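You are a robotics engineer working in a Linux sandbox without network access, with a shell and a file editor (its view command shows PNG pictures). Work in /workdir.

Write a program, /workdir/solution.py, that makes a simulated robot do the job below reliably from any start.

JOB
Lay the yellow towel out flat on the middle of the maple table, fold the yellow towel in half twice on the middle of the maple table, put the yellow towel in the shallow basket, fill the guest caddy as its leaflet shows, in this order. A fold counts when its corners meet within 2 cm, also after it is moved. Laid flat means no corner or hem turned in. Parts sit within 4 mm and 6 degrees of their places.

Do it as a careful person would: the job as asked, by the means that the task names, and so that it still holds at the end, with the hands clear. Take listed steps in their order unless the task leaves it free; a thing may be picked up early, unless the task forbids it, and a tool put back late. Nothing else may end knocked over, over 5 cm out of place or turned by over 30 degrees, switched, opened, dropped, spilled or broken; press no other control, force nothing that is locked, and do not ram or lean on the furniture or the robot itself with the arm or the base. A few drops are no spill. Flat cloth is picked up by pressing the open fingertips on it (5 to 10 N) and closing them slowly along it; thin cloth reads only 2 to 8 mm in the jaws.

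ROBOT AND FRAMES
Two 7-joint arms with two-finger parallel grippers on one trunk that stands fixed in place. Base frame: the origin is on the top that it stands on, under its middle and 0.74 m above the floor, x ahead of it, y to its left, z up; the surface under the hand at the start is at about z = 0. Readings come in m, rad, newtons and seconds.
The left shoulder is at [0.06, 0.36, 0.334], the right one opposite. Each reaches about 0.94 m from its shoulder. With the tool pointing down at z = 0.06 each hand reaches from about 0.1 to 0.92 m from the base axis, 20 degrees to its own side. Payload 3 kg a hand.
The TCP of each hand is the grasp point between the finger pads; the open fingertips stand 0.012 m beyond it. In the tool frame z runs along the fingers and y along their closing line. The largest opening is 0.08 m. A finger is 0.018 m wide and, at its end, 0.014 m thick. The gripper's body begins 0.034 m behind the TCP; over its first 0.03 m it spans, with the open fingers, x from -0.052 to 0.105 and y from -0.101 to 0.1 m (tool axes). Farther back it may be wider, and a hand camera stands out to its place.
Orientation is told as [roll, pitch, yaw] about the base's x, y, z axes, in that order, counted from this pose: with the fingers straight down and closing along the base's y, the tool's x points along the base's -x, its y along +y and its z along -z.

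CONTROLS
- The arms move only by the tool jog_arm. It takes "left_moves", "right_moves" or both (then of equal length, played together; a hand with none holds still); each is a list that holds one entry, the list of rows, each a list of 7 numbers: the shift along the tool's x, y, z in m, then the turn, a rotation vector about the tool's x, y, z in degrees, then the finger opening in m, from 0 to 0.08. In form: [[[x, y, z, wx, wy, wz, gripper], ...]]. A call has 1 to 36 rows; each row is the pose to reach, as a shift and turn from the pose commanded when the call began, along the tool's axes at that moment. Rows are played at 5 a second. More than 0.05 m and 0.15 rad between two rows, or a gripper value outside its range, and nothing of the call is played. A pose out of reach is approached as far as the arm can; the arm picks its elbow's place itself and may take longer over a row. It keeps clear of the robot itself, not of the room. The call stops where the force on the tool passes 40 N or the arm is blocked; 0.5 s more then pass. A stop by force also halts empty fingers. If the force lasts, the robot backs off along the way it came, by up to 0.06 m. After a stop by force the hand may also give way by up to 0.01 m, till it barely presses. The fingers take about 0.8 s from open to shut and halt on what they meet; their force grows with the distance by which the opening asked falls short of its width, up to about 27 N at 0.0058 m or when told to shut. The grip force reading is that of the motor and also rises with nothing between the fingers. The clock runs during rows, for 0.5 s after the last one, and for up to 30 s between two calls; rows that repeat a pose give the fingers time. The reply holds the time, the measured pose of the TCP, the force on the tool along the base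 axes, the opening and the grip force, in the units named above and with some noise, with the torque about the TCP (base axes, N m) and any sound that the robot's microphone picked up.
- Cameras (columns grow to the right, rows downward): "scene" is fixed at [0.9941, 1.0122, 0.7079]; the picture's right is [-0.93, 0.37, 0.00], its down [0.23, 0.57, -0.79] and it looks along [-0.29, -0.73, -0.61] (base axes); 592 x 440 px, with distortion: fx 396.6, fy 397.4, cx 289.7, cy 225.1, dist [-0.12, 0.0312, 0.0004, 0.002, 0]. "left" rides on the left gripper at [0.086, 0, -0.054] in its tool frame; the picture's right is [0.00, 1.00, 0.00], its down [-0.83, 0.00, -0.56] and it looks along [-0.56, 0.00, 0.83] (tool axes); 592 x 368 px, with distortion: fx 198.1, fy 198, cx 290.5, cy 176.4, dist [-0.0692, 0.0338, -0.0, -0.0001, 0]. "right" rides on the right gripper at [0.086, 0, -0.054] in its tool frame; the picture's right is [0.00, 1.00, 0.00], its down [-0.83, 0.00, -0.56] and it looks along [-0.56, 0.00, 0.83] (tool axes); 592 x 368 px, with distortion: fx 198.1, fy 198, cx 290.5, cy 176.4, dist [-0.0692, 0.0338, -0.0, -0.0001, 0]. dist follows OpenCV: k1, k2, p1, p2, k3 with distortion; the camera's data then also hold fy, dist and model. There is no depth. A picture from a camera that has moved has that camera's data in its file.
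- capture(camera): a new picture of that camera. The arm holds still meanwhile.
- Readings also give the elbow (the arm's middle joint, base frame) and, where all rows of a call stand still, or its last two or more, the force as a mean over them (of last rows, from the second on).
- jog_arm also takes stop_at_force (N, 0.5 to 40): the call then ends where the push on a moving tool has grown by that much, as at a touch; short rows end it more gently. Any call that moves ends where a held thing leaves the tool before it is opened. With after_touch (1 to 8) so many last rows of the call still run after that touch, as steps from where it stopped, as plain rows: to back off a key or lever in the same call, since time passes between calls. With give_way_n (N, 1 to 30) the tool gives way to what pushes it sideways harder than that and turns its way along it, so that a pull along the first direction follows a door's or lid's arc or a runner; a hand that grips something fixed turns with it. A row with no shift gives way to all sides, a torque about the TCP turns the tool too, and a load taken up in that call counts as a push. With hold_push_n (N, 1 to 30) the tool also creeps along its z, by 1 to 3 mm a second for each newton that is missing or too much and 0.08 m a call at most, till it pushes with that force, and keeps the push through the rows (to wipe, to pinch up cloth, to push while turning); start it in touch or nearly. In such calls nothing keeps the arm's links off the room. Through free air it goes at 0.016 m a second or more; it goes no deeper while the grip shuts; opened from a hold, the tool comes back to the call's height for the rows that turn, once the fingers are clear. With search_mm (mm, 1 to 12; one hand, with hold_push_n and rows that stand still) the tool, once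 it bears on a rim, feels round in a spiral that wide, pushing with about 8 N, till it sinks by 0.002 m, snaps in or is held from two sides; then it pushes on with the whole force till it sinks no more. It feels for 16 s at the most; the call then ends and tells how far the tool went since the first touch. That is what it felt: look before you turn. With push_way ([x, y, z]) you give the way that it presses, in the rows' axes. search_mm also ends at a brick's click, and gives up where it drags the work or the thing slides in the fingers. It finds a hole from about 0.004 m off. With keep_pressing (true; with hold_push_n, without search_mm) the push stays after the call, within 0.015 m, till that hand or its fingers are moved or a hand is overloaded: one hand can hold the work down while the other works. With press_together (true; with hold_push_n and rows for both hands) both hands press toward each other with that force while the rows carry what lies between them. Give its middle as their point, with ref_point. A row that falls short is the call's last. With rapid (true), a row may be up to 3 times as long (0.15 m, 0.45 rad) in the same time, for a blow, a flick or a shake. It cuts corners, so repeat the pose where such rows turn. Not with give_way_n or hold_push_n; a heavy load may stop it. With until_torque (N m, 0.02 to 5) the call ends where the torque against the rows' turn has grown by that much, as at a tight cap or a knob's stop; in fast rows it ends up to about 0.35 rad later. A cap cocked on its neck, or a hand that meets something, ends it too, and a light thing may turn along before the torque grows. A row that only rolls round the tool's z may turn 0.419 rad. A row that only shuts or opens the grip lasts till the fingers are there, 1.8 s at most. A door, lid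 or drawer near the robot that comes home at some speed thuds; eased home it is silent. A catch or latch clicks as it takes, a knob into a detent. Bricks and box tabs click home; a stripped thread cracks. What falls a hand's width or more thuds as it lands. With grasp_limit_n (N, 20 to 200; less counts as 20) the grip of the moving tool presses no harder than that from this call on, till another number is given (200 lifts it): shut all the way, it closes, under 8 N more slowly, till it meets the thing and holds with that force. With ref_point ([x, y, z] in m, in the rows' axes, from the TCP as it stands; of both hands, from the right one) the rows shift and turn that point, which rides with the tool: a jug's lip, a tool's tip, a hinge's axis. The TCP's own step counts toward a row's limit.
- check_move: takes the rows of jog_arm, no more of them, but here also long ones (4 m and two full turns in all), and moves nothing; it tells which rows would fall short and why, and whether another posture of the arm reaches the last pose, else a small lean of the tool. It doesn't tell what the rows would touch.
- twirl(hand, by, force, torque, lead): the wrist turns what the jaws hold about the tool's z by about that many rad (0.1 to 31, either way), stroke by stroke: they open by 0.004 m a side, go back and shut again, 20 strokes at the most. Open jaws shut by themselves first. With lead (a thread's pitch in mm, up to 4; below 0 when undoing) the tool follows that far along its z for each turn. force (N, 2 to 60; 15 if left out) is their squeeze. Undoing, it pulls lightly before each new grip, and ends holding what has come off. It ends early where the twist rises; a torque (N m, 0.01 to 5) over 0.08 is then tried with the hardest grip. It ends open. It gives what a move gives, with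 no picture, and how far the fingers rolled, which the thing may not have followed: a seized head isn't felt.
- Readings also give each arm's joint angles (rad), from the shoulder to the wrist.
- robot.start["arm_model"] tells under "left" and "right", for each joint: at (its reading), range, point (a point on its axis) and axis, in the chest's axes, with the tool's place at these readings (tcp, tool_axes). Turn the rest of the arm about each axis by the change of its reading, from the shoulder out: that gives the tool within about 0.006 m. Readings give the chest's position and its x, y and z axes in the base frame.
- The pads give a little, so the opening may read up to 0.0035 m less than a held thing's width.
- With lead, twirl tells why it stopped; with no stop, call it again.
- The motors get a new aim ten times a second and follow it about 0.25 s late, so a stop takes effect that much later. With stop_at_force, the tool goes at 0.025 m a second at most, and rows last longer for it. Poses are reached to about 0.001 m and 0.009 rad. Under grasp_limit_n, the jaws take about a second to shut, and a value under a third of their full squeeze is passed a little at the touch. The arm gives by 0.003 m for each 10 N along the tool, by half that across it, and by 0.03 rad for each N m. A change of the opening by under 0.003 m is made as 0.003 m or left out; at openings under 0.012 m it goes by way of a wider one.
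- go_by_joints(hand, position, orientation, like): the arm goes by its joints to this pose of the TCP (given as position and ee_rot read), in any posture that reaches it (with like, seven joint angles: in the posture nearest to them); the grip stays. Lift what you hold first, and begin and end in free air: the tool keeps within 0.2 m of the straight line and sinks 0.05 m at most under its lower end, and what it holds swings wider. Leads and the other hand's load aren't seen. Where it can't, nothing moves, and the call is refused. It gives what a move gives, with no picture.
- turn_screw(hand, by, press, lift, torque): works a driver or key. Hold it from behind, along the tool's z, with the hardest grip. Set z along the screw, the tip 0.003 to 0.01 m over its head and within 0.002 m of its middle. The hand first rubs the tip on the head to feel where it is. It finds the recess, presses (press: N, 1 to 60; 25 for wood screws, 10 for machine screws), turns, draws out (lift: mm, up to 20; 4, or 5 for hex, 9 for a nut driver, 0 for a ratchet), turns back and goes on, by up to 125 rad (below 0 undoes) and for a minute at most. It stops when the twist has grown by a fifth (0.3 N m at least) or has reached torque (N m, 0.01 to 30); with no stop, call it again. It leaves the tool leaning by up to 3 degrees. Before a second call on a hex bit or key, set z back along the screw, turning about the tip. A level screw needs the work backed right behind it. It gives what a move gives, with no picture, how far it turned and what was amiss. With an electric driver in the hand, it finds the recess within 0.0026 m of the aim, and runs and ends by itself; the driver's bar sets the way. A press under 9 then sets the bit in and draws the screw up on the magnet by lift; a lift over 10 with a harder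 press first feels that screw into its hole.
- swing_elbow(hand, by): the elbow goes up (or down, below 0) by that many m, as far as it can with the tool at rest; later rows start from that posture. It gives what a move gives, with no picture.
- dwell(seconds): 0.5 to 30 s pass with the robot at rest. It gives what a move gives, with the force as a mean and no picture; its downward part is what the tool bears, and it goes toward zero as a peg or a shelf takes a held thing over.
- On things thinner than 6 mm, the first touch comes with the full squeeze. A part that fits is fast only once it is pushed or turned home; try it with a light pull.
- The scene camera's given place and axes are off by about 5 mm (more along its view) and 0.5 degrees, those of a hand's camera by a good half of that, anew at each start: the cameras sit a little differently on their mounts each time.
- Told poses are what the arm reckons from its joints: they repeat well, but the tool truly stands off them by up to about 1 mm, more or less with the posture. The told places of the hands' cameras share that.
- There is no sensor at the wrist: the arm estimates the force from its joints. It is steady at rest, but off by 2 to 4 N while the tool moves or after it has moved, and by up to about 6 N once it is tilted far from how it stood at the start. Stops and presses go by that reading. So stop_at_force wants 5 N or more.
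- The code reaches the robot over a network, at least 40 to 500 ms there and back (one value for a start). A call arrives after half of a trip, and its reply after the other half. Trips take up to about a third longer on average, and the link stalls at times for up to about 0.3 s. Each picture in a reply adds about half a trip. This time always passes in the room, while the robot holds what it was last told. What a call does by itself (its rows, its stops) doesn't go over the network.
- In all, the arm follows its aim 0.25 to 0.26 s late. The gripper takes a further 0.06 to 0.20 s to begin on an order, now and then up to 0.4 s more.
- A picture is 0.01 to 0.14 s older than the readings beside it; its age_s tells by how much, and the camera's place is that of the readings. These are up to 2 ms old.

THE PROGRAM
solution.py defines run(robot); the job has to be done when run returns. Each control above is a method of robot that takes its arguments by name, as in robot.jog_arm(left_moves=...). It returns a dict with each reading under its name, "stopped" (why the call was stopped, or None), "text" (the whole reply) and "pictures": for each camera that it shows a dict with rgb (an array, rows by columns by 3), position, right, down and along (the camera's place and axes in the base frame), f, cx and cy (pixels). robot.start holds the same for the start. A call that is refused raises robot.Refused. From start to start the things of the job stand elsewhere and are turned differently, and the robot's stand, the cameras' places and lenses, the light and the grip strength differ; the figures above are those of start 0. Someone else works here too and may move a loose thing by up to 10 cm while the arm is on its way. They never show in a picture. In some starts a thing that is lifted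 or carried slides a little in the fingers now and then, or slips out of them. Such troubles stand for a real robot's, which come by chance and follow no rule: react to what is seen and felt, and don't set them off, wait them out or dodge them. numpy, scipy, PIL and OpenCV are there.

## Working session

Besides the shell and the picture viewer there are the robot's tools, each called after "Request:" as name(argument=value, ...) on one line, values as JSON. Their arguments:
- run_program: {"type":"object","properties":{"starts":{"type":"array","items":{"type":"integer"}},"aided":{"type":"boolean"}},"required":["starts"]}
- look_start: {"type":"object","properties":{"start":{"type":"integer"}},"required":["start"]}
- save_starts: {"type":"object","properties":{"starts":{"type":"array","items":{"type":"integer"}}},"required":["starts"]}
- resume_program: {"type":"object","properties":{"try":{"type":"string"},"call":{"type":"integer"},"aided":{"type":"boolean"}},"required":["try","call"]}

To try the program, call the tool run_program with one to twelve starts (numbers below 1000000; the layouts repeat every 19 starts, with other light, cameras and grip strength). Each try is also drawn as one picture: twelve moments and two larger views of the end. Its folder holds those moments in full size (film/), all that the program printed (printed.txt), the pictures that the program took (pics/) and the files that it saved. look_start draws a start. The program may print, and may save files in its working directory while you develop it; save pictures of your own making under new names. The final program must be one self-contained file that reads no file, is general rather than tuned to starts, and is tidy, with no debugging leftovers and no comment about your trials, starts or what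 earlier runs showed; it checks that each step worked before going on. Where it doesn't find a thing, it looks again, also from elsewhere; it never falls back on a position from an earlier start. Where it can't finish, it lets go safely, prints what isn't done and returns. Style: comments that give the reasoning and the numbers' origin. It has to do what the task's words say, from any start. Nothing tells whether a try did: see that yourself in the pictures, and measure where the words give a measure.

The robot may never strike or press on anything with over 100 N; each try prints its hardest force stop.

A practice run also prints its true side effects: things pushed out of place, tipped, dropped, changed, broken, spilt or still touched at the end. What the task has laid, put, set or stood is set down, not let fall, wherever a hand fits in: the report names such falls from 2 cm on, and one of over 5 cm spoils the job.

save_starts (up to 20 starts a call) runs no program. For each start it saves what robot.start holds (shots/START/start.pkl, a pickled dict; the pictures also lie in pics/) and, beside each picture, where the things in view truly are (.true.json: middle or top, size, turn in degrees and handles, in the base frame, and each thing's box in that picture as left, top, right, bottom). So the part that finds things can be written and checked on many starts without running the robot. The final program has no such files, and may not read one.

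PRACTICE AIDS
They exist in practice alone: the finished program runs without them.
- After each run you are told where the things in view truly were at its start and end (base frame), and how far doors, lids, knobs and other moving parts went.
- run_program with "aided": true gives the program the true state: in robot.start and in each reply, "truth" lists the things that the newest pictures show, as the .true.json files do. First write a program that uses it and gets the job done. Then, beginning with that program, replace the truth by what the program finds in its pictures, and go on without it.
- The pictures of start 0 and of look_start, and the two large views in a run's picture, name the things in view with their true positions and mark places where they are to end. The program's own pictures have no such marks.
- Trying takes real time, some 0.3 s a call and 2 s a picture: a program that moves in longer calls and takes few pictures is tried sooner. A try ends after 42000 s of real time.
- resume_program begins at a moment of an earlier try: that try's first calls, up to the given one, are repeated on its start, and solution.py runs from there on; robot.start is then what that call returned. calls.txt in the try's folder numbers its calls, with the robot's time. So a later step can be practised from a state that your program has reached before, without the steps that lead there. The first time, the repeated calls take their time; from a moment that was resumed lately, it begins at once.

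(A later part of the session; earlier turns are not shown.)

Request:
run_program(starts=[800,801,802,803,804,805,806,807,808,809,810,811], aided=true)

```text
start 800: the program ran to its end; ended at 644 s after 351 calls; force stops 0; side effects: none; picture: runs/071_start800/film.png
truly, at the start (base frame, m): yellow towel middle [0.537, 0.279, 0.022], its own corners [[0.521, 0.218, 0.003], [0.447, 0.337, 0.004], [0.51, 0.342, 0.041], [0.593, 0.185, 0.003]], 29% lying open; middle of the maple table top [0.46, 0.28, 0.0], turned 90.0 degrees; towel basket top [0.494, 0.623, 0.008], turned 108.0 degrees; bamboo guest caddy middle [0.632, -0.13, 0.008], turned -99.0 degrees; mini shampoo middle [0.415, 0.006, 0.043], turned 90.0 degrees; mini lotion middle [0.415, -0.15, 0.043], turned 90.0 degrees; mini body wash middle [0.415, -0.044, 0.043], turned 90.0 degrees; votive candle middle [0.415, -0.097, 0.025], turned 90.0 degrees; round guest dish middle [0.485, -0.008, 0.015], turned 90.0 degrees; guest cup middle [0.485, -0.138, 0.039], turned 90.0 degrees; round guest soap middle [0.487, -0.075, 0.015], turned 90.0 degrees; gray toiletry tray middle [0.452, -0.072, 0.007], turned 90.0 degrees; shallow basket middle [0.494, 0.623, 0.023], turned 108.0 degrees
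truly, at the end (base frame, m): yellow towel middle [0.489, 0.629, 0.02], its own corners [[0.399, 0.682, 0.011], [0.384, 0.675, 0.012], [0.381, 0.675, 0.019], [0.375, 0.654, 0.029]], 26% lying open; middle of the maple table top [0.46, 0.28, 0.0], turned 90.0 degrees; towel basket top [0.489, 0.621, 0.008], turned 107.0 degrees; bamboo guest caddy middle [0.63, -0.131, 0.008], turned -99.0 degrees; mini shampoo middle [0.676, -0.061, 0.044], turned 90.0 degrees; mini lotion middle [0.66, -0.152, 0.044], turned 90.0 degrees; mini body wash middle [0.668, -0.106, 0.044], turned 89.0 degrees; votive candle middle [0.651, -0.204, 0.026], turned 49.0 degrees; round guest dish middle [0.613, -0.079, 0.016], turned 50.0 degrees; guest cup middle [0.597, -0.162, 0.04], turned 89.0 degrees; round guest soap middle [0.614, -0.078, 0.03], turned 100.0 degrees; shallow basket middle [0.489, 0.621, 0.023], turned 107.0 degrees; red t-shirt middle [0.347, -0.361, 0.036], its own corners (two of the hem, then the upper outer ends) [[0.426, -0.357, 0.005], [0.354, -0.365, 0.005], [0.298, -0.263, 0.005], [0.402, -0.438, 0.005]], the middle of its top edge [0.263, -0.338, 0.009], 20% lying open; small wash tub middle [0.35, -0.352, 0.023], turned 90.0 degrees
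Done: the towel lies folded in the basket and the caddy is filled.

start 801: the program ran to its end; ended at 658 s after 366 calls; force stops 0; side effects: none; picture: runs/071_start801/film.png
truly, at the start (base frame, m): yellow towel middle [0.537, 0.179, 0.022], its own corners [[0.521, 0.118, 0.003], [0.447, 0.237, 0.004], [0.51, 0.242, 0.041], [0.593, 0.085, 0.003]], 29% lying open; middle of the maple table top [0.46, 0.18, 0.0], turned 90.0 degrees; towel basket top [0.534, 0.545, 0.008], turned 103.0 degrees; bamboo guest caddy middle [0.636, -0.131, 0.008], turned -83.0 degrees; mini shampoo middle [0.419, -0.094, 0.043], turned 93.0 degrees; mini lotion middle [0.427, -0.25, 0.043], turned 93.0 degrees; mini body wash middle [0.422, -0.144, 0.043], turned 93.0 degrees; votive candle middle [0.425, -0.197, 0.025], turned 93.0 degrees; round guest dish middle [0.49, -0.105, 0.015], turned 93.0 degrees; guest cup middle [0.497, -0.235, 0.039], turned 93.0 degrees; round guest soap middle [0.495, -0.172, 0.015], turned 93.0 degrees; gray toiletry tray middle [0.46, -0.17, 0.007], turned 93.0 degrees; guest caddy leaflet middle [0.198, -0.076, 0.133], turned 98.0 degrees; shallow basket middle [0.534, 0.545, 0.023], turned 103.0 degrees
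truly, at the end (base frame, m): yellow towel middle [0.512, 0.543, 0.02], its own corners [[0.397, 0.565, 0.029], [0.4, 0.585, 0.021], [0.397, 0.578, 0.014], [0.405, 0.581, 0.011]], 27% lying open; middle of the maple table top [0.46, 0.18, 0.0], turned 90.0 degrees; towel basket top [0.519, 0.54, 0.008], turned 101.0 degrees; bamboo guest caddy middle [0.632, -0.136, 0.008], turned -82.0 degrees; mini shampoo middle [0.655, -0.056, 0.044], turned 93.0 degrees; mini lotion middle [0.668, -0.147, 0.044], turned 93.0 degrees; mini body wash middle [0.661, -0.101, 0.044], turned 93.0 degrees; votive candle middle [0.674, -0.2, 0.026], turned 23.0 degrees; round guest dish middle [0.601, -0.093, 0.016], turned 73.0 degrees; guest cup middle [0.61, -0.176, 0.04], turned 93.0 degrees; round guest soap middle [0.601, -0.093, 0.03], turned 122.0 degrees; red t-shirt middle [0.347, -0.461, 0.036], its own corners (two of the hem, then the upper outer ends) [[0.426, -0.457, 0.005], [0.354, -0.465, 0.005], [0.298, -0.363, 0.005], [0.402, -0.538, 0.005]], the middle of its top edge [0.263, -0.438, 0.009], 20% lying open; shallow basket middle [0.519, 0.54, 0.023], turned 101.0 degrees; small wash tub middle [0.35, -0.452, 0.023], turned 90.0 degrees; small towel tub middle [0.35, 0.814, 0.023], turned 90.0 degrees
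Done: the towel lies folded in the basket and the caddy is filled.

start 802: the program ran to its end; ended at 812 s after 472 calls; force stops 0; side effects: none; picture: runs/071_start802/film.png
truly, at the start (base frame, m): yellow towel middle [0.537, 0.229, 0.022], its own corners [[0.521, 0.168, 0.003], [0.447, 0.287, 0.004], [0.51, 0.292, 0.041], [0.593, 0.135, 0.003]], 29% lying open; middle of the maple table top [0.46, 0.23, 0.0], turned 90.0 degrees; towel basket top [0.522, 0.573, 0.008], turned 80.0 degrees; bamboo guest caddy middle [0.633, -0.095, 0.008], turned 95.0 degrees; mini shampoo middle [0.404, -0.067, 0.043], turned 96.0 degrees; mini lotion middle [0.421, -0.222, 0.043], turned 96.0 degrees; mini body wash middle [0.41, -0.117, 0.043], turned 96.0 degrees; votive candle middle [0.415, -0.169, 0.025], turned 96.0 degrees; round guest dish middle [0.475, -0.073, 0.015], turned 96.0 degrees; guest cup middle [0.49, -0.202, 0.039], turned 96.0 degrees; round guest soap middle [0.485, -0.14, 0.015], turned 96.0 degrees; shallow basket middle [0.522, 0.573, 0.023], turned 80.0 degrees; gray toiletry tray middle [0.45, -0.14, 0.007], turned 96.0 degrees; red t-shirt middle [0.347, -0.411, 0.036], its own corners (two of the hem, then the upper outer ends) [[0.426, -0.407, 0.005], [0.354, -0.415, 0.005], [0.298, -0.313, 0.005], [0.402, -0.488, 0.005]], the middle of its top edge [0.263, -0.388, 0.009], 20% lying open; guest caddy leaflet middle [0.217, -0.022, 0.133], turned 92.0 degrees; small wash tub middle [0.35, -0.402, 0.023], turned 90.0 degrees
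truly, at the end (base frame, m): yellow towel middle [0.515, 0.581, 0.02], its own corners [[0.431, 0.666, 0.016], [0.44, 0.666, 0.011], [0.425, 0.651, 0.029], [0.43, 0.665, 0.022]], 25% lying open; middle of the maple table top [0.46, 0.23, 0.0], turned 90.0 degrees; towel basket top [0.518, 0.574, 0.008], turned 81.0 degrees; bamboo guest caddy middle [0.632, -0.095, 0.008], turned 94.0 degrees; mini shampoo middle [0.606, -0.173, 0.044], turned 96.0 degrees; mini lotion middle [0.599, -0.082, 0.044], turned 96.0 degrees; mini body wash middle [0.602, -0.127, 0.044], turned 96.0 degrees; votive candle middle [0.596, -0.029, 0.026], turned 96.0 degrees; round guest dish middle [0.662, -0.141, 0.016], turned -14.0 degrees; guest cup middle [0.658, -0.058, 0.04], turned 97.0 degrees; round guest soap middle [0.663, -0.142, 0.03], turned 46.0 degrees; red t-shirt middle [0.347, -0.411, 0.036], its own corners (two of the hem, then the upper outer ends) [[0.426, -0.407, 0.005], [0.354, -0.415, 0.005], [0.298, -0.313, 0.005], [0.402, -0.488, 0.005]], the middle of its top edge [0.263, -0.388, 0.009], 20% lying open; shallow basket middle [0.518, 0.574, 0.023], turned 81.0 degrees; small wash tub middle [0.35, -0.402, 0.023], turned 90.0 degrees
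Trouble: the towel's corners do not meet.
Trouble: the towel's corners do not meet.
Trouble: the towel's corners do not meet.
Trouble: a pinch came up empty.
Done: the towel lies folded in the basket and the caddy is filled.

start 803: the program ran to its end; ended at 1103 s after 517 calls; force stops 0; side effects: none; picture: runs/071_start803/film.png
truly, at the start (base frame, m): yellow towel middle [0.537, 0.329, 0.022], its own corners [[0.521, 0.268, 0.003], [0.447, 0.387, 0.004], [0.51, 0.392, 0.041], [0.593, 0.235, 0.003]], 29% lying open; middle of the maple table top [0.46, 0.33, 0.0], turned 90.0 degrees; towel basket top [0.484, 0.58, 0.008], turned 95.0 degrees; bamboo guest caddy middle [0.635, 0.047, 0.008], turned -103.0 degrees; mini shampoo middle [0.402, 0.048, 0.043], turned 95.0 degrees; mini lotion middle [0.414, -0.107, 0.043], turned 95.0 degrees; mini body wash middle [0.406, -0.002, 0.043], turned 95.0 degrees; votive candle middle [0.41, -0.055, 0.025], turned 95.0 degrees; round guest dish middle [0.473, 0.04, 0.015], turned 95.0 degrees; guest cup middle [0.483, -0.09, 0.039], turned 95.0 degrees; round guest soap middle [0.48, -0.027, 0.015], turned 95.0 degrees; gray toiletry tray middle [0.445, -0.027, 0.007], turned 95.0 degrees; shallow basket middle [0.484, 0.58, 0.023], turned 95.0 degrees; guest caddy leaflet middle [0.198, 0.057, 0.133], turned 85.0 degrees; red t-shirt middle [0.347, -0.311, 0.036], its own corners (two of the hem, then the upper outer ends) [[0.426, -0.307, 0.005], [0.354, -0.315, 0.005], [0.298, -0.213, 0.005], [0.402, -0.388, 0.005]], the middle of its top edge [0.263, -0.288, 0.009], 20% lying open; small wash tub middle [0.35, -0.302, 0.023], turned 90.0 degrees
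truly, at the end (base frame, m): yellow towel middle [0.475, 0.577, 0.021], its own corners [[0.374, 0.639, 0.017], [0.391, 0.643, 0.011], [0.364, 0.62, 0.027], [0.375, 0.641, 0.022]], 26% lying open; middle of the maple table top [0.46, 0.33, 0.0], turned 90.0 degrees; towel basket top [0.476, 0.577, 0.008], turned 92.0 degrees; bamboo guest caddy middle [0.633, 0.05, 0.008], turned -103.0 degrees; mini shampoo middle [0.402, 0.048, 0.043], turned 95.0 degrees; mini lotion middle [0.414, -0.107, 0.043], turned 95.0 degrees; mini body wash middle [0.406, -0.002, 0.043], turned 95.0 degrees; votive candle middle [0.41, -0.055, 0.025], turned 95.0 degrees; round guest dish middle [0.473, 0.04, 0.015], turned 95.0 degrees; guest cup middle [0.483, -0.09, 0.039], turned 95.0 degrees; round guest soap middle [0.48, -0.027, 0.015], turned 95.0 degrees; gray toiletry tray middle [0.445, -0.027, 0.007], turned 95.0 degrees; guest caddy leaflet middle [0.198, 0.057, 0.133], turned 85.0 degrees; red t-shirt middle [0.347, -0.311, 0.036], its own corners (two of the hem, then the upper outer ends) [[0.426, -0.307, 0.005], [0.354, -0.315, 0.005], [0.298, -0.213, 0.005], [0.402, -0.388, 0.005]], the middle of its top edge [0.263, -0.288, 0.009], 20% lying open; small wash tub middle [0.35, -0.302, 0.023], turned 90.0 degrees
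Trouble: a pinch came up empty.
Trouble: a layer of the towel was left behind.
Trouble: a layer of the towel was left behind.
Trouble: a layer of the towel was left behind.
Trouble: a layer of the towel was left behind.
Trouble: stopped in row 3 (left hand): the held thing left the tool; the commanded pose is now the measured one.
Trouble: stopped in row 3 (right hand): the held thing left the tool; the commanded pose is now the measured one.
TIME UP

start 804: the program ran to its end; ended at 1104 s after 462 calls; force stops 0; side effects: towel basket was pushed out of place; picture: runs/071_start804/film.png
truly, at the start (base frame, m): yellow towel middle [0.537, 0.079, 0.022], its own corners [[0.521, 0.018, 0.003], [0.447, 0.137, 0.004], [0.51, 0.142, 0.041], [0.593, -0.015, 0.003]], 29% lying open; middle of the maple table top [0.46, 0.08, 0.0], turned 90.0 degrees; towel basket top [0.529, 0.389, 0.008], turned 107.0 degrees; bamboo guest caddy middle [0.64, -0.317, 0.008], turned -95.0 degrees; mini shampoo middle [0.408, -0.192, 0.043], turned 90.0 degrees; mini lotion middle [0.408, -0.348, 0.043], turned 90.0 degrees; mini body wash middle [0.408, -0.242, 0.043], turned 90.0 degrees; votive candle middle [0.408, -0.295, 0.025], turned 90.0 degrees; round guest dish middle [0.478, -0.206, 0.015], turned 90.0 degrees; guest cup middle [0.478, -0.336, 0.039], turned 90.0 degrees; round guest soap middle [0.48, -0.273, 0.015], turned 90.0 degrees; shallow basket middle [0.529, 0.389, 0.023], turned 107.0 degrees; gray toiletry tray middle [0.445, -0.27, 0.007], turned 90.0 degrees; guest caddy leaflet middle [0.247, -0.148, 0.133], turned 87.0 degrees; red t-shirt middle [0.347, -0.561, 0.036], its own corners (two of the hem, then the upper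 outer ends) [[0.426, -0.557, 0.005], [0.354, -0.565, 0.005], [0.298, -0.463, 0.005], [0.402, -0.638, 0.005]], the middle of its top edge [0.263, -0.538, 0.009], 20% lying open; small wash tub middle [0.35, -0.552, 0.023], turned 90.0 degrees
truly, at the end (base frame, m): yellow towel middle [0.555, 0.113, 0.017], its own corners [[0.512, 0.172, 0.003], [0.58, -0.074, 0.005], [0.572, 0.123, 0.003], [0.544, 0.346, 0.003]], 37% lying open; middle of the maple table top [0.46, 0.08, 0.0], turned 90.0 degrees; bamboo guest caddy middle [0.64, -0.317, 0.008], turned -95.0 degrees; mini shampoo middle [0.408, -0.192, 0.043], turned 90.0 degrees; mini lotion middle [0.408, -0.348, 0.043], turned 90.0 degrees; mini body wash middle [0.408, -0.242, 0.043], turned 90.0 degrees; votive candle middle [0.408, -0.295, 0.025], turned 90.0 degrees; round guest dish middle [0.478, -0.206, 0.015], turned 90.0 degrees; guest cup middle [0.478, -0.336, 0.039], turned 90.0 degrees; round guest soap middle [0.48, -0.273, 0.015], turned 90.0 degrees; gray toiletry tray middle [0.445, -0.27, 0.007], turned 90.0 degrees; guest caddy leaflet middle [0.247, -0.148, 0.133], turned 87.0 degrees; red t-shirt middle [0.347, -0.561, 0.036], its own corners (two of the hem, then the upper outer ends) [[0.426, -0.557, 0.005], [0.354, -0.565, 0.005], [0.298, -0.463, 0.005], [0.402, -0.638, 0.005]], the middle of its top edge [0.263, -0.538, 0.009], 20% lying open; small wash tub middle [0.35, -0.552, 0.023], turned 90.0 degrees
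Trouble: a pinch came up empty.
Trouble: a layer of the towel was left behind.
Trouble: the towel's corners do not meet.
Trouble: the towel's corners do not meet.
Trouble: the towel's corners do not meet.
Trouble: a pinch came up empty.
Trouble: stopped in row 3 (right hand): the held thing left the tool; the commanded pose is now the measured one.
Trouble: a pinch came up empty.
Trouble: a layer of the towel was left behind.
Trouble: a layer of the towel was left behind.
Trouble: a layer of the towel was left behind.
Trouble: a layer of the towel was left behind.
TIME UP

start 805: the program ran to its end; ended at 673 s after 387 calls; force stops 0; side effects: none; picture: runs/071_start805/film.png
truly, at the start (base frame, m): yellow towel middle [0.537, 0.179, 0.022], its own corners [[0.521, 0.118, 0.003], [0.447, 0.237, 0.004], [0.51, 0.242, 0.041], [0.593, 0.085, 0.003]], 29% lying open; middle of the maple table top [0.46, 0.18, 0.0], turned 90.0 degrees; towel basket top [0.478, 0.44, 0.008], turned 95.0 degrees; bamboo guest caddy middle [0.606, -0.073, 0.008], turned 88.0 degrees; mini shampoo middle [0.408, -0.092, 0.043], turned 90.0 degrees; mini lotion middle [0.408, -0.248, 0.043], turned 90.0 degrees; mini body wash middle [0.408, -0.142, 0.043], turned 90.0 degrees; votive candle middle [0.408, -0.195, 0.025], turned 90.0 degrees; round guest dish middle [0.478, -0.106, 0.015], turned 90.0 degrees; guest cup middle [0.478, -0.236, 0.039], turned 90.0 degrees; round guest soap middle [0.48, -0.173, 0.015], turned 90.0 degrees; shallow basket middle [0.478, 0.44, 0.023], turned 95.0 degrees; gray toiletry tray middle [0.445, -0.17, 0.007], turned 90.0 degrees
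truly, at the end (base frame, m): yellow towel middle [0.468, 0.447, 0.02], its own corners [[0.393, 0.519, 0.011], [0.384, 0.525, 0.015], [0.374, 0.516, 0.018], [0.363, 0.493, 0.021]], 26% lying open; middle of the maple table top [0.46, 0.18, 0.0], turned 90.0 degrees; towel basket top [0.469, 0.44, 0.008], turned 93.0 degrees; bamboo guest caddy middle [0.604, -0.076, 0.008], turned 89.0 degrees; mini shampoo middle [0.569, -0.15, 0.044], turned 91.0 degrees; mini lotion middle [0.572, -0.058, 0.044], turned 90.0 degrees; mini body wash middle [0.57, -0.104, 0.044], turned 90.0 degrees; votive candle middle [0.574, -0.005, 0.026], turned 90.0 degrees; round guest dish middle [0.629, -0.124, 0.016], turned -39.0 degrees; guest cup middle [0.633, -0.041, 0.04], turned 89.0 degrees; round guest soap middle [0.63, -0.124, 0.03], turned 50.0 degrees; red t-shirt middle [0.347, -0.461, 0.036], its own corners (two of the hem, then the upper outer ends) [[0.426, -0.457, 0.005], [0.354, -0.465, 0.005], [0.298, -0.363, 0.005], [0.402, -0.538, 0.005]], the middle of its top edge [0.263, -0.438, 0.009], 20% lying open; shallow basket middle [0.469, 0.44, 0.023], turned 93.0 degrees; small wash tub middle [0.35, -0.452, 0.023], turned 90.0 degrees; small towel tub middle [0.377, 0.742, 0.023], turned 79.0 degrees
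Trouble: stopped in row 4 (right hand): the held thing left the tool; the commanded pose is now the measured one.
Done: the towel lies folded in the basket and the caddy is filled.

start 806: the program ran to its end; ended at 647 s after 452 calls; force stops 0; side effects: none; picture: runs/071_start806/film.png
truly, at the start (base frame, m): yellow towel middle [0.537, 0.179, 0.022], its own corners [[0.521, 0.118, 0.003], [0.447, 0.237, 0.004], [0.508, 0.241, 0.041], [0.594, 0.086, 0.003]], 29% lying open; middle of the maple table top [0.46, 0.18, 0.0], turned 90.0 degrees; towel basket top [0.499, 0.412, 0.008], turned 100.0 degrees; bamboo guest caddy middle [0.655, -0.199, 0.008], turned -104.0 degrees; mini shampoo middle [0.421, -0.107, 0.043], turned 82.0 degrees; mini lotion middle [0.4, -0.261, 0.043], turned 82.0 degrees; mini body wash middle [0.414, -0.156, 0.043], turned 82.0 degrees; votive candle middle [0.407, -0.209, 0.025], turned 82.0 degrees; round guest dish middle [0.488, -0.13, 0.015], turned 82.0 degrees; guest cup middle [0.471, -0.259, 0.039], turned 82.0 degrees; round guest soap middle [0.481, -0.196, 0.015], turned 82.0 degrees; gray toiletry tray middle [0.447, -0.189, 0.007], turned 82.0 degrees; shallow basket middle [0.499, 0.412, 0.023], turned 100.0 degrees; red t-shirt middle [0.347, -0.461, 0.036], its own corners (two of the hem, then the upper outer ends) [[0.426, -0.457, 0.005], [0.354, -0.465, 0.005], [0.298, -0.363, 0.005], [0.402, -0.538, 0.005]], the middle of its top edge [0.263, -0.438, 0.009], 20% lying open; small wash tub middle [0.35, -0.452, 0.023], turned 90.0 degrees
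truly, at the end (base frame, m): yellow towel middle [0.492, 0.428, 0.021], its own corners [[0.386, 0.439, 0.012], [0.382, 0.474, 0.011], [0.383, 0.471, 0.017], [0.379, 0.455, 0.029]], 26% lying open; middle of the maple table top [0.46, 0.18, 0.0], turned 90.0 degrees; towel basket top [0.494, 0.414, 0.008], turned 100.0 degrees; bamboo guest caddy middle [0.652, -0.197, 0.008], turned -104.0 degrees; mini shampoo middle [0.703, -0.13, 0.044], turned 83.0 degrees; mini lotion middle [0.681, -0.221, 0.044], turned 82.0 degrees; mini body wash middle [0.693, -0.175, 0.044], turned 73.0 degrees; votive candle middle [0.667, -0.271, 0.026], turned 3.0 degrees; round guest dish middle [0.64, -0.144, 0.016], turned 52.0 degrees; guest cup middle [0.575, -0.123, 0.025], turned 155.0 degrees; round guest soap middle [0.641, -0.144, 0.03], turned 102.0 degrees; red t-shirt middle [0.347, -0.461, 0.036], its own corners (two of the hem, then the upper outer ends) [[0.426, -0.457, 0.005], [0.354, -0.465, 0.005], [0.298, -0.363, 0.005], [0.402, -0.538, 0.005]], the middle of its top edge [0.263, -0.438, 0.009], 20% lying open; small wash tub middle [0.35, -0.452, 0.023], turned 90.0 degrees; shallow basket middle [0.494, 0.414, 0.023], turned 100.0 degrees; small towel tub middle [0.336, 0.763, 0.023], turned 65.0 degrees
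Trouble: stopped in row 3 (right hand): the held thing left the tool; the commanded pose is now the measured one.
Trouble: the cup does not stand where it should.
Trouble: the cup does not stand where it should.
Trouble: the cup does not stand where it should.
Trouble: the cup does not stand where it should.
Trouble: the cup does not stand where it should.
Giving up, as the cup does not stand where it should.  Not done: fill the guest caddy.

start 807: the program ran to its end; ended at 837 s after 427 calls; force stops 0; side effects: none; picture: runs/071_start807/film.png
truly, at the start (base frame, m): yellow towel middle [0.537, 0.329, 0.022], its own corners [[0.521, 0.268, 0.003], [0.447, 0.387, 0.004], [0.51, 0.392, 0.041], [0.593, 0.235, 0.003]], 29% lying open; middle of the maple table top [0.46, 0.33, 0.0], turned 90.0 degrees; towel basket top [0.531, 0.569, 0.008], turned 88.0 degrees; bamboo guest caddy middle [0.631, -0.008, 0.008], turned 100.0 degrees; mini shampoo middle [0.405, 0.054, 0.043], turned 95.0 degrees; mini lotion middle [0.418, -0.101, 0.043], turned 95.0 degrees; mini body wash middle [0.409, 0.005, 0.043], turned 95.0 degrees; votive candle middle [0.414, -0.048, 0.025], turned 95.0 degrees; round guest dish middle [0.476, 0.047, 0.015], turned 95.0 degrees; guest cup middle [0.487, -0.083, 0.039], turned 95.0 degrees; round guest soap middle [0.484, -0.02, 0.015], turned 95.0 degrees; gray toiletry tray middle [0.448, -0.02, 0.007], turned 95.0 degrees; shallow basket middle [0.531, 0.569, 0.023], turned 88.0 degrees; guest caddy leaflet middle [0.21, 0.07, 0.133], turned 98.0 degrees
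truly, at the end (base frame, m): yellow towel middle [0.513, 0.572, 0.02], its own corners [[0.426, 0.65, 0.018], [0.425, 0.645, 0.028], [0.419, 0.631, 0.011], [0.426, 0.651, 0.011]], 26% lying open; middle of the maple table top [0.46, 0.33, 0.0], turned 90.0 degrees; towel basket top [0.518, 0.567, 0.008], turned 87.0 degrees; bamboo guest caddy middle [0.629, -0.012, 0.008], turned 100.0 degrees; mini shampoo middle [0.61, -0.091, 0.044], turned 95.0 degrees; mini lotion middle [0.594, -0.001, 0.044], turned 95.0 degrees; mini body wash middle [0.602, -0.046, 0.044], turned 95.0 degrees; votive candle middle [0.587, 0.051, 0.026], turned 95.0 degrees; round guest dish middle [0.663, -0.055, 0.016], turned -55.0 degrees; guest cup middle [0.651, 0.028, 0.04], turned 95.0 degrees; round guest soap middle [0.665, -0.055, 0.03], turned 25.0 degrees; shallow basket middle [0.518, 0.567, 0.023], turned 87.0 degrees; red t-shirt middle [0.347, -0.311, 0.036], its own corners (two of the hem, then the upper outer ends) [[0.426, -0.307, 0.005], [0.354, -0.315, 0.005], [0.298, -0.213, 0.005], [0.402, -0.388, 0.005]], the middle of its top edge [0.263, -0.288, 0.009], 20% lying open; small wash tub middle [0.35, -0.302, 0.023], turned 90.0 degrees
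Trouble: stopped in row 3 (right hand): the held thing left the tool; the commanded pose is now the measured one.
Trouble: a pinch came up empty.
Done: the towel lies folded in the basket and the caddy is filled.

start 808: the program ran to its end; ended at 755 s after 382 calls; force stops 0; side effects: none; picture: runs/071_start808/film.png
truly, at the start (base frame, m): yellow towel middle [0.537, 0.279, 0.022], its own corners [[0.521, 0.218, 0.003], [0.447, 0.337, 0.004], [0.51, 0.342, 0.041], [0.593, 0.185, 0.003]], 29% lying open; middle of the maple table top [0.46, 0.28, 0.0], turned 90.0 degrees; towel basket top [0.548, 0.574, 0.008], turned 87.0 degrees; bamboo guest caddy middle [0.648, -0.005, 0.008], turned -79.0 degrees; mini shampoo middle [0.437, -0.004, 0.043], turned 78.0 degrees; mini lotion middle [0.406, -0.156, 0.043], turned 78.0 degrees; mini body wash middle [0.427, -0.053, 0.043], turned 78.0 degrees; votive candle middle [0.417, -0.105, 0.025], turned 78.0 degrees; round guest dish middle [0.503, -0.031, 0.015], turned 78.0 degrees; guest cup middle [0.477, -0.159, 0.039], turned 78.0 degrees; round guest soap middle [0.492, -0.097, 0.015], turned 78.0 degrees; gray toiletry tray middle [0.458, -0.087, 0.007], turned 78.0 degrees; shallow basket middle [0.548, 0.574, 0.023], turned 87.0 degrees; guest caddy leaflet middle [0.226, 0.007, 0.133], turned 93.0 degrees
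truly, at the end (base frame, m): yellow towel middle [0.544, 0.581, 0.02], its own corners [[0.446, 0.647, 0.011], [0.465, 0.665, 0.017], [0.461, 0.663, 0.022], [0.441, 0.638, 0.028]], 27% lying open; middle of the maple table top [0.46, 0.28, 0.0], turned 90.0 degrees; towel basket top [0.54, 0.574, 0.008], turned 89.0 degrees; bamboo guest caddy middle [0.645, -0.007, 0.008], turned -79.0 degrees; mini shampoo middle [0.664, 0.074, 0.044], turned 77.0 degrees; mini lotion middle [0.682, -0.017, 0.044], turned 89.0 degrees; mini body wash middle [0.673, 0.029, 0.044], turned -2.0 degrees; votive candle middle [0.69, -0.068, 0.026], turned 29.0 degrees; round guest dish middle [0.612, 0.036, 0.016], turned 59.0 degrees; guest cup middle [0.625, -0.048, 0.04], turned 79.0 degrees; round guest soap middle [0.613, 0.037, 0.03], turned 118.0 degrees; shallow basket middle [0.54, 0.574, 0.023], turned 89.0 degrees; red t-shirt middle [0.347, -0.361, 0.036], its own corners (two of the hem, then the upper outer ends) [[0.426, -0.357, 0.005], [0.354, -0.365, 0.005], [0.298, -0.263, 0.005], [0.402, -0.438, 0.005]], the middle of its top edge [0.263, -0.338, 0.009], 20% lying open; small wash tub middle [0.35, -0.352, 0.023], turned 90.0 degrees
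Done: the towel lies folded in the basket and the caddy is filled.

start 809: the program ran to its end; ended at 660 s after 377 calls; force stops 0; side effects: none; picture: runs/071_start809/film.png
truly, at the start (base frame, m): yellow towel middle [0.537, 0.279, 0.022], its own corners [[0.521, 0.218, 0.003], [0.447, 0.337, 0.004], [0.51, 0.342, 0.041], [0.593, 0.185, 0.003]], 29% lying open; middle of the maple table top [0.46, 0.28, 0.0], turned 90.0 degrees; towel basket top [0.489, 0.637, 0.008], turned 93.0 degrees; bamboo guest caddy middle [0.644, -0.125, 0.008], turned 87.0 degrees; mini shampoo middle [0.403, -0.013, 0.043], turned 95.0 degrees; mini lotion middle [0.418, -0.168, 0.043], turned 95.0 degrees; mini body wash middle [0.408, -0.062, 0.043], turned 95.0 degrees; votive candle middle [0.413, -0.115, 0.025], turned 95.0 degrees; round guest dish middle [0.474, -0.02, 0.015], turned 95.0 degrees; guest cup middle [0.486, -0.149, 0.039], turned 95.0 degrees; round guest soap middle [0.482, -0.086, 0.015], turned 95.0 degrees; gray toiletry tray middle [0.447, -0.087, 0.007], turned 95.0 degrees; shallow basket middle [0.489, 0.637, 0.023], turned 93.0 degrees; red t-shirt middle [0.347, -0.361, 0.036], its own corners (two of the hem, then the upper outer ends) [[0.426, -0.357, 0.005], [0.354, -0.365, 0.005], [0.298, -0.263, 0.005], [0.402, -0.438, 0.005]], the middle of its top edge [0.263, -0.338, 0.009], 20% lying open; small wash tub middle [0.35, -0.352, 0.023], turned 90.0 degrees; guest caddy leaflet middle [0.215, 0.01, 0.133], turned 98.0 degrees
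truly, at the end (base frame, m): yellow towel middle [0.476, 0.645, 0.02], its own corners [[0.374, 0.703, 0.011], [0.379, 0.711, 0.014], [0.378, 0.712, 0.02], [0.377, 0.696, 0.032]], 25% lying open; middle of the maple table top [0.46, 0.28, 0.0], turned 90.0 degrees; towel basket top [0.483, 0.637, 0.008], turned 92.0 degrees; bamboo guest caddy middle [0.64, -0.128, 0.008], turned 87.0 degrees; mini shampoo middle [0.604, -0.202, 0.044], turned 96.0 degrees; mini lotion middle [0.609, -0.11, 0.044], turned 96.0 degrees; mini body wash middle [0.606, -0.156, 0.044], turned 95.0 degrees; votive candle middle [0.612, -0.058, 0.026], turned 95.0 degrees; round guest dish middle [0.665, -0.177, 0.016], turned -5.0 degrees; guest cup middle [0.67, -0.093, 0.04], turned 96.0 degrees; round guest soap middle [0.665, -0.177, 0.03], turned 56.0 degrees; red t-shirt middle [0.347, -0.361, 0.036], its own corners (two of the hem, then the upper outer ends) [[0.426, -0.357, 0.005], [0.354, -0.365, 0.005], [0.298, -0.263, 0.005], [0.402, -0.438, 0.005]], the middle of its top edge [0.263, -0.338, 0.009], 20% lying open; shallow basket middle [0.483, 0.637, 0.023], turned 92.0 degrees; small wash tub middle [0.35, -0.352, 0.023], turned 90.0 degrees
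Trouble: the cup did not go down into its seat.
Done: the towel lies folded in the basket and the caddy is filled.

start 810: the program ran to its end; ended at 786 s after 483 calls; force stops 0; side effects: none; picture: runs/071_start810/film.png
truly, at the start (base frame, m): yellow towel middle [0.537, 0.179, 0.022], its own corners [[0.521, 0.118, 0.003], [0.447, 0.237, 0.004], [0.51, 0.242, 0.041], [0.593, 0.085, 0.003]], 29% lying open; middle of the maple table top [0.46, 0.18, 0.0], turned 90.0 degrees; towel basket top [0.524, 0.508, 0.008], turned 95.0 degrees; bamboo guest caddy middle [0.611, -0.205, 0.008], turned -86.0 degrees; mini shampoo middle [0.402, -0.098, 0.043], turned 90.0 degrees; mini lotion middle [0.4, -0.254, 0.043], turned 90.0 degrees; mini body wash middle [0.401, -0.148, 0.043], turned 90.0 degrees; votive candle middle [0.401, -0.201, 0.025], turned 90.0 degrees; round guest dish middle [0.471, -0.113, 0.015], turned 90.0 degrees; guest cup middle [0.47, -0.243, 0.039], turned 90.0 degrees; round guest soap middle [0.473, -0.18, 0.015], turned 90.0 degrees; gray toiletry tray middle [0.438, -0.176, 0.007], turned 90.0 degrees; shallow basket middle [0.524, 0.508, 0.023], turned 95.0 degrees; guest caddy leaflet middle [0.22, -0.04, 0.133], turned 91.0 degrees; red t-shirt middle [0.347, -0.461, 0.036], its own corners (two of the hem, then the upper outer ends) [[0.426, -0.457, 0.005], [0.354, -0.465, 0.005], [0.298, -0.363, 0.005], [0.402, -0.538, 0.005]], the middle of its top edge [0.263, -0.438, 0.009], 20% lying open; small wash tub middle [0.35, -0.452, 0.023], turned 90.0 degrees
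truly, at the end (base frame, m): yellow towel middle [0.529, 0.51, 0.02], its own corners [[0.429, 0.571, 0.014], [0.44, 0.574, 0.011], [0.426, 0.555, 0.031], [0.431, 0.574, 0.021]], 26% lying open; middle of the maple table top [0.46, 0.18, 0.0], turned 90.0 degrees; towel basket top [0.529, 0.508, 0.008], turned 95.0 degrees; bamboo guest caddy middle [0.608, -0.211, 0.008], turned -85.0 degrees; mini shampoo middle [0.635, -0.132, 0.044], turned 91.0 degrees; mini lotion middle [0.643, -0.224, 0.044], turned 88.0 degrees; mini body wash middle [0.639, -0.178, 0.044], turned 86.0 degrees; votive candle middle [0.646, -0.276, 0.026], turned 20.0 degrees; round guest dish middle [0.579, -0.164, 0.016], turned 69.0 degrees; guest cup middle [0.583, -0.249, 0.04], turned 90.0 degrees; round guest soap middle [0.579, -0.166, 0.03], turned 119.0 degrees; red t-shirt middle [0.347, -0.461, 0.036], its own corners (two of the hem, then the upper outer ends) [[0.426, -0.457, 0.005], [0.354, -0.465, 0.005], [0.298, -0.363, 0.005], [0.402, -0.538, 0.005]], the middle of its top edge [0.263, -0.438, 0.009], 20% lying open; small wash tub middle [0.35, -0.452, 0.023], turned 90.0 degrees; shallow basket middle [0.529, 0.508, 0.023], turned 95.0 degrees; small towel tub middle [0.416, 0.805, 0.023], turned 91.0 degrees
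Trouble: stopped in row 4 (right hand): the held thing left the tool; the commanded pose is now the measured one.
Trouble: stopped in row 4 (right hand): the held thing left the tool; the commanded pose is now the measured one.
Trouble: the body wash did not go down into its seat.
Trouble: the lotion did not go down into its seat.
Done: the towel lies folded in the basket and the caddy is filled.

start 811: the program ran to its end; ended at 553 s after 349 calls; force stops 0; side effects: none; picture: runs/071_start811/film.png
truly, at the start (base frame, m): yellow towel middle [0.537, 0.179, 0.022], its own corners [[0.521, 0.118, 0.003], [0.447, 0.237, 0.004], [0.51, 0.242, 0.041], [0.593, 0.085, 0.003]], 29% lying open; middle of the maple table top [0.46, 0.18, 0.0], turned 90.0 degrees; towel basket top [0.546, 0.413, 0.008], turned 87.0 degrees; bamboo guest caddy middle [0.634, -0.148, 0.008], turned 111.0 degrees; mini shampoo middle [0.408, -0.092, 0.043], turned 90.0 degrees; mini lotion middle [0.408, -0.248, 0.043], turned 90.0 degrees; mini body wash middle [0.408, -0.142, 0.043], turned 90.0 degrees; votive candle middle [0.408, -0.195, 0.025], turned 90.0 degrees; round guest dish middle [0.478, -0.106, 0.015], turned 90.0 degrees; guest cup middle [0.478, -0.236, 0.039], turned 90.0 degrees; round guest soap middle [0.48, -0.173, 0.015], turned 90.0 degrees; gray toiletry tray middle [0.445, -0.17, 0.007], turned 90.0 degrees; shallow basket middle [0.546, 0.413, 0.023], turned 87.0 degrees; guest caddy leaflet middle [0.202, -0.05, 0.133], turned 89.0 degrees; red t-shirt middle [0.347, -0.461, 0.036], its own corners (two of the hem, then the upper outer ends) [[0.426, -0.457, 0.005], [0.354, -0.465, 0.005], [0.298, -0.363, 0.005], [0.402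, -0.538, 0.005]], the middle of its top edge [0.263, -0.438, 0.009], 20% lying open; small wash tub middle [0.35, -0.452, 0.023], turned 90.0 degrees
truly, at the end (base frame, m): yellow towel middle [0.551, 0.422, 0.02], its own corners [[0.465, 0.5, 0.012], [0.478, 0.509, 0.014], [0.473, 0.507, 0.022], [0.453, 0.486, 0.032]], 27% lying open; middle of the maple table top [0.46, 0.18, 0.0], turned 90.0 degrees; towel basket top [0.547, 0.415, 0.008], turned 86.0 degrees; bamboo guest caddy middle [0.632, -0.149, 0.008], turned 110.0 degrees; mini shampoo middle [0.628, -0.231, 0.044], turned 90.0 degrees; mini lotion middle [0.596, -0.145, 0.044], turned 100.0 degrees; mini body wash middle [0.612, -0.188, 0.044], turned 89.0 degrees; votive candle middle [0.577, -0.095, 0.026], turned 90.0 degrees; round guest dish middle [0.673, -0.184, 0.016], turned -9.0 degrees; guest cup middle [0.646, -0.105, 0.04], turned 90.0 degrees; round guest soap middle [0.672, -0.184, 0.03], turned 80.0 degrees; red t-shirt middle [0.347, -0.461, 0.036], its own corners (two of the hem, then the upper outer ends) [[0.426, -0.457, 0.005], [0.354, -0.465, 0.005], [0.298, -0.363, 0.005], [0.402, -0.538, 0.005]], the middle of its top edge [0.263, -0.438, 0.009], 20% lying open; small wash tub middle [0.35, -0.452, 0.023], turned 90.0 degrees; shallow basket middle [0.547, 0.415, 0.023], turned 86.0 degrees; small towel tub middle [0.479, 0.767, 0.023], turned 100.0 degrees
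Done: the towel lies folded in the basket and the caddy is filled.
```

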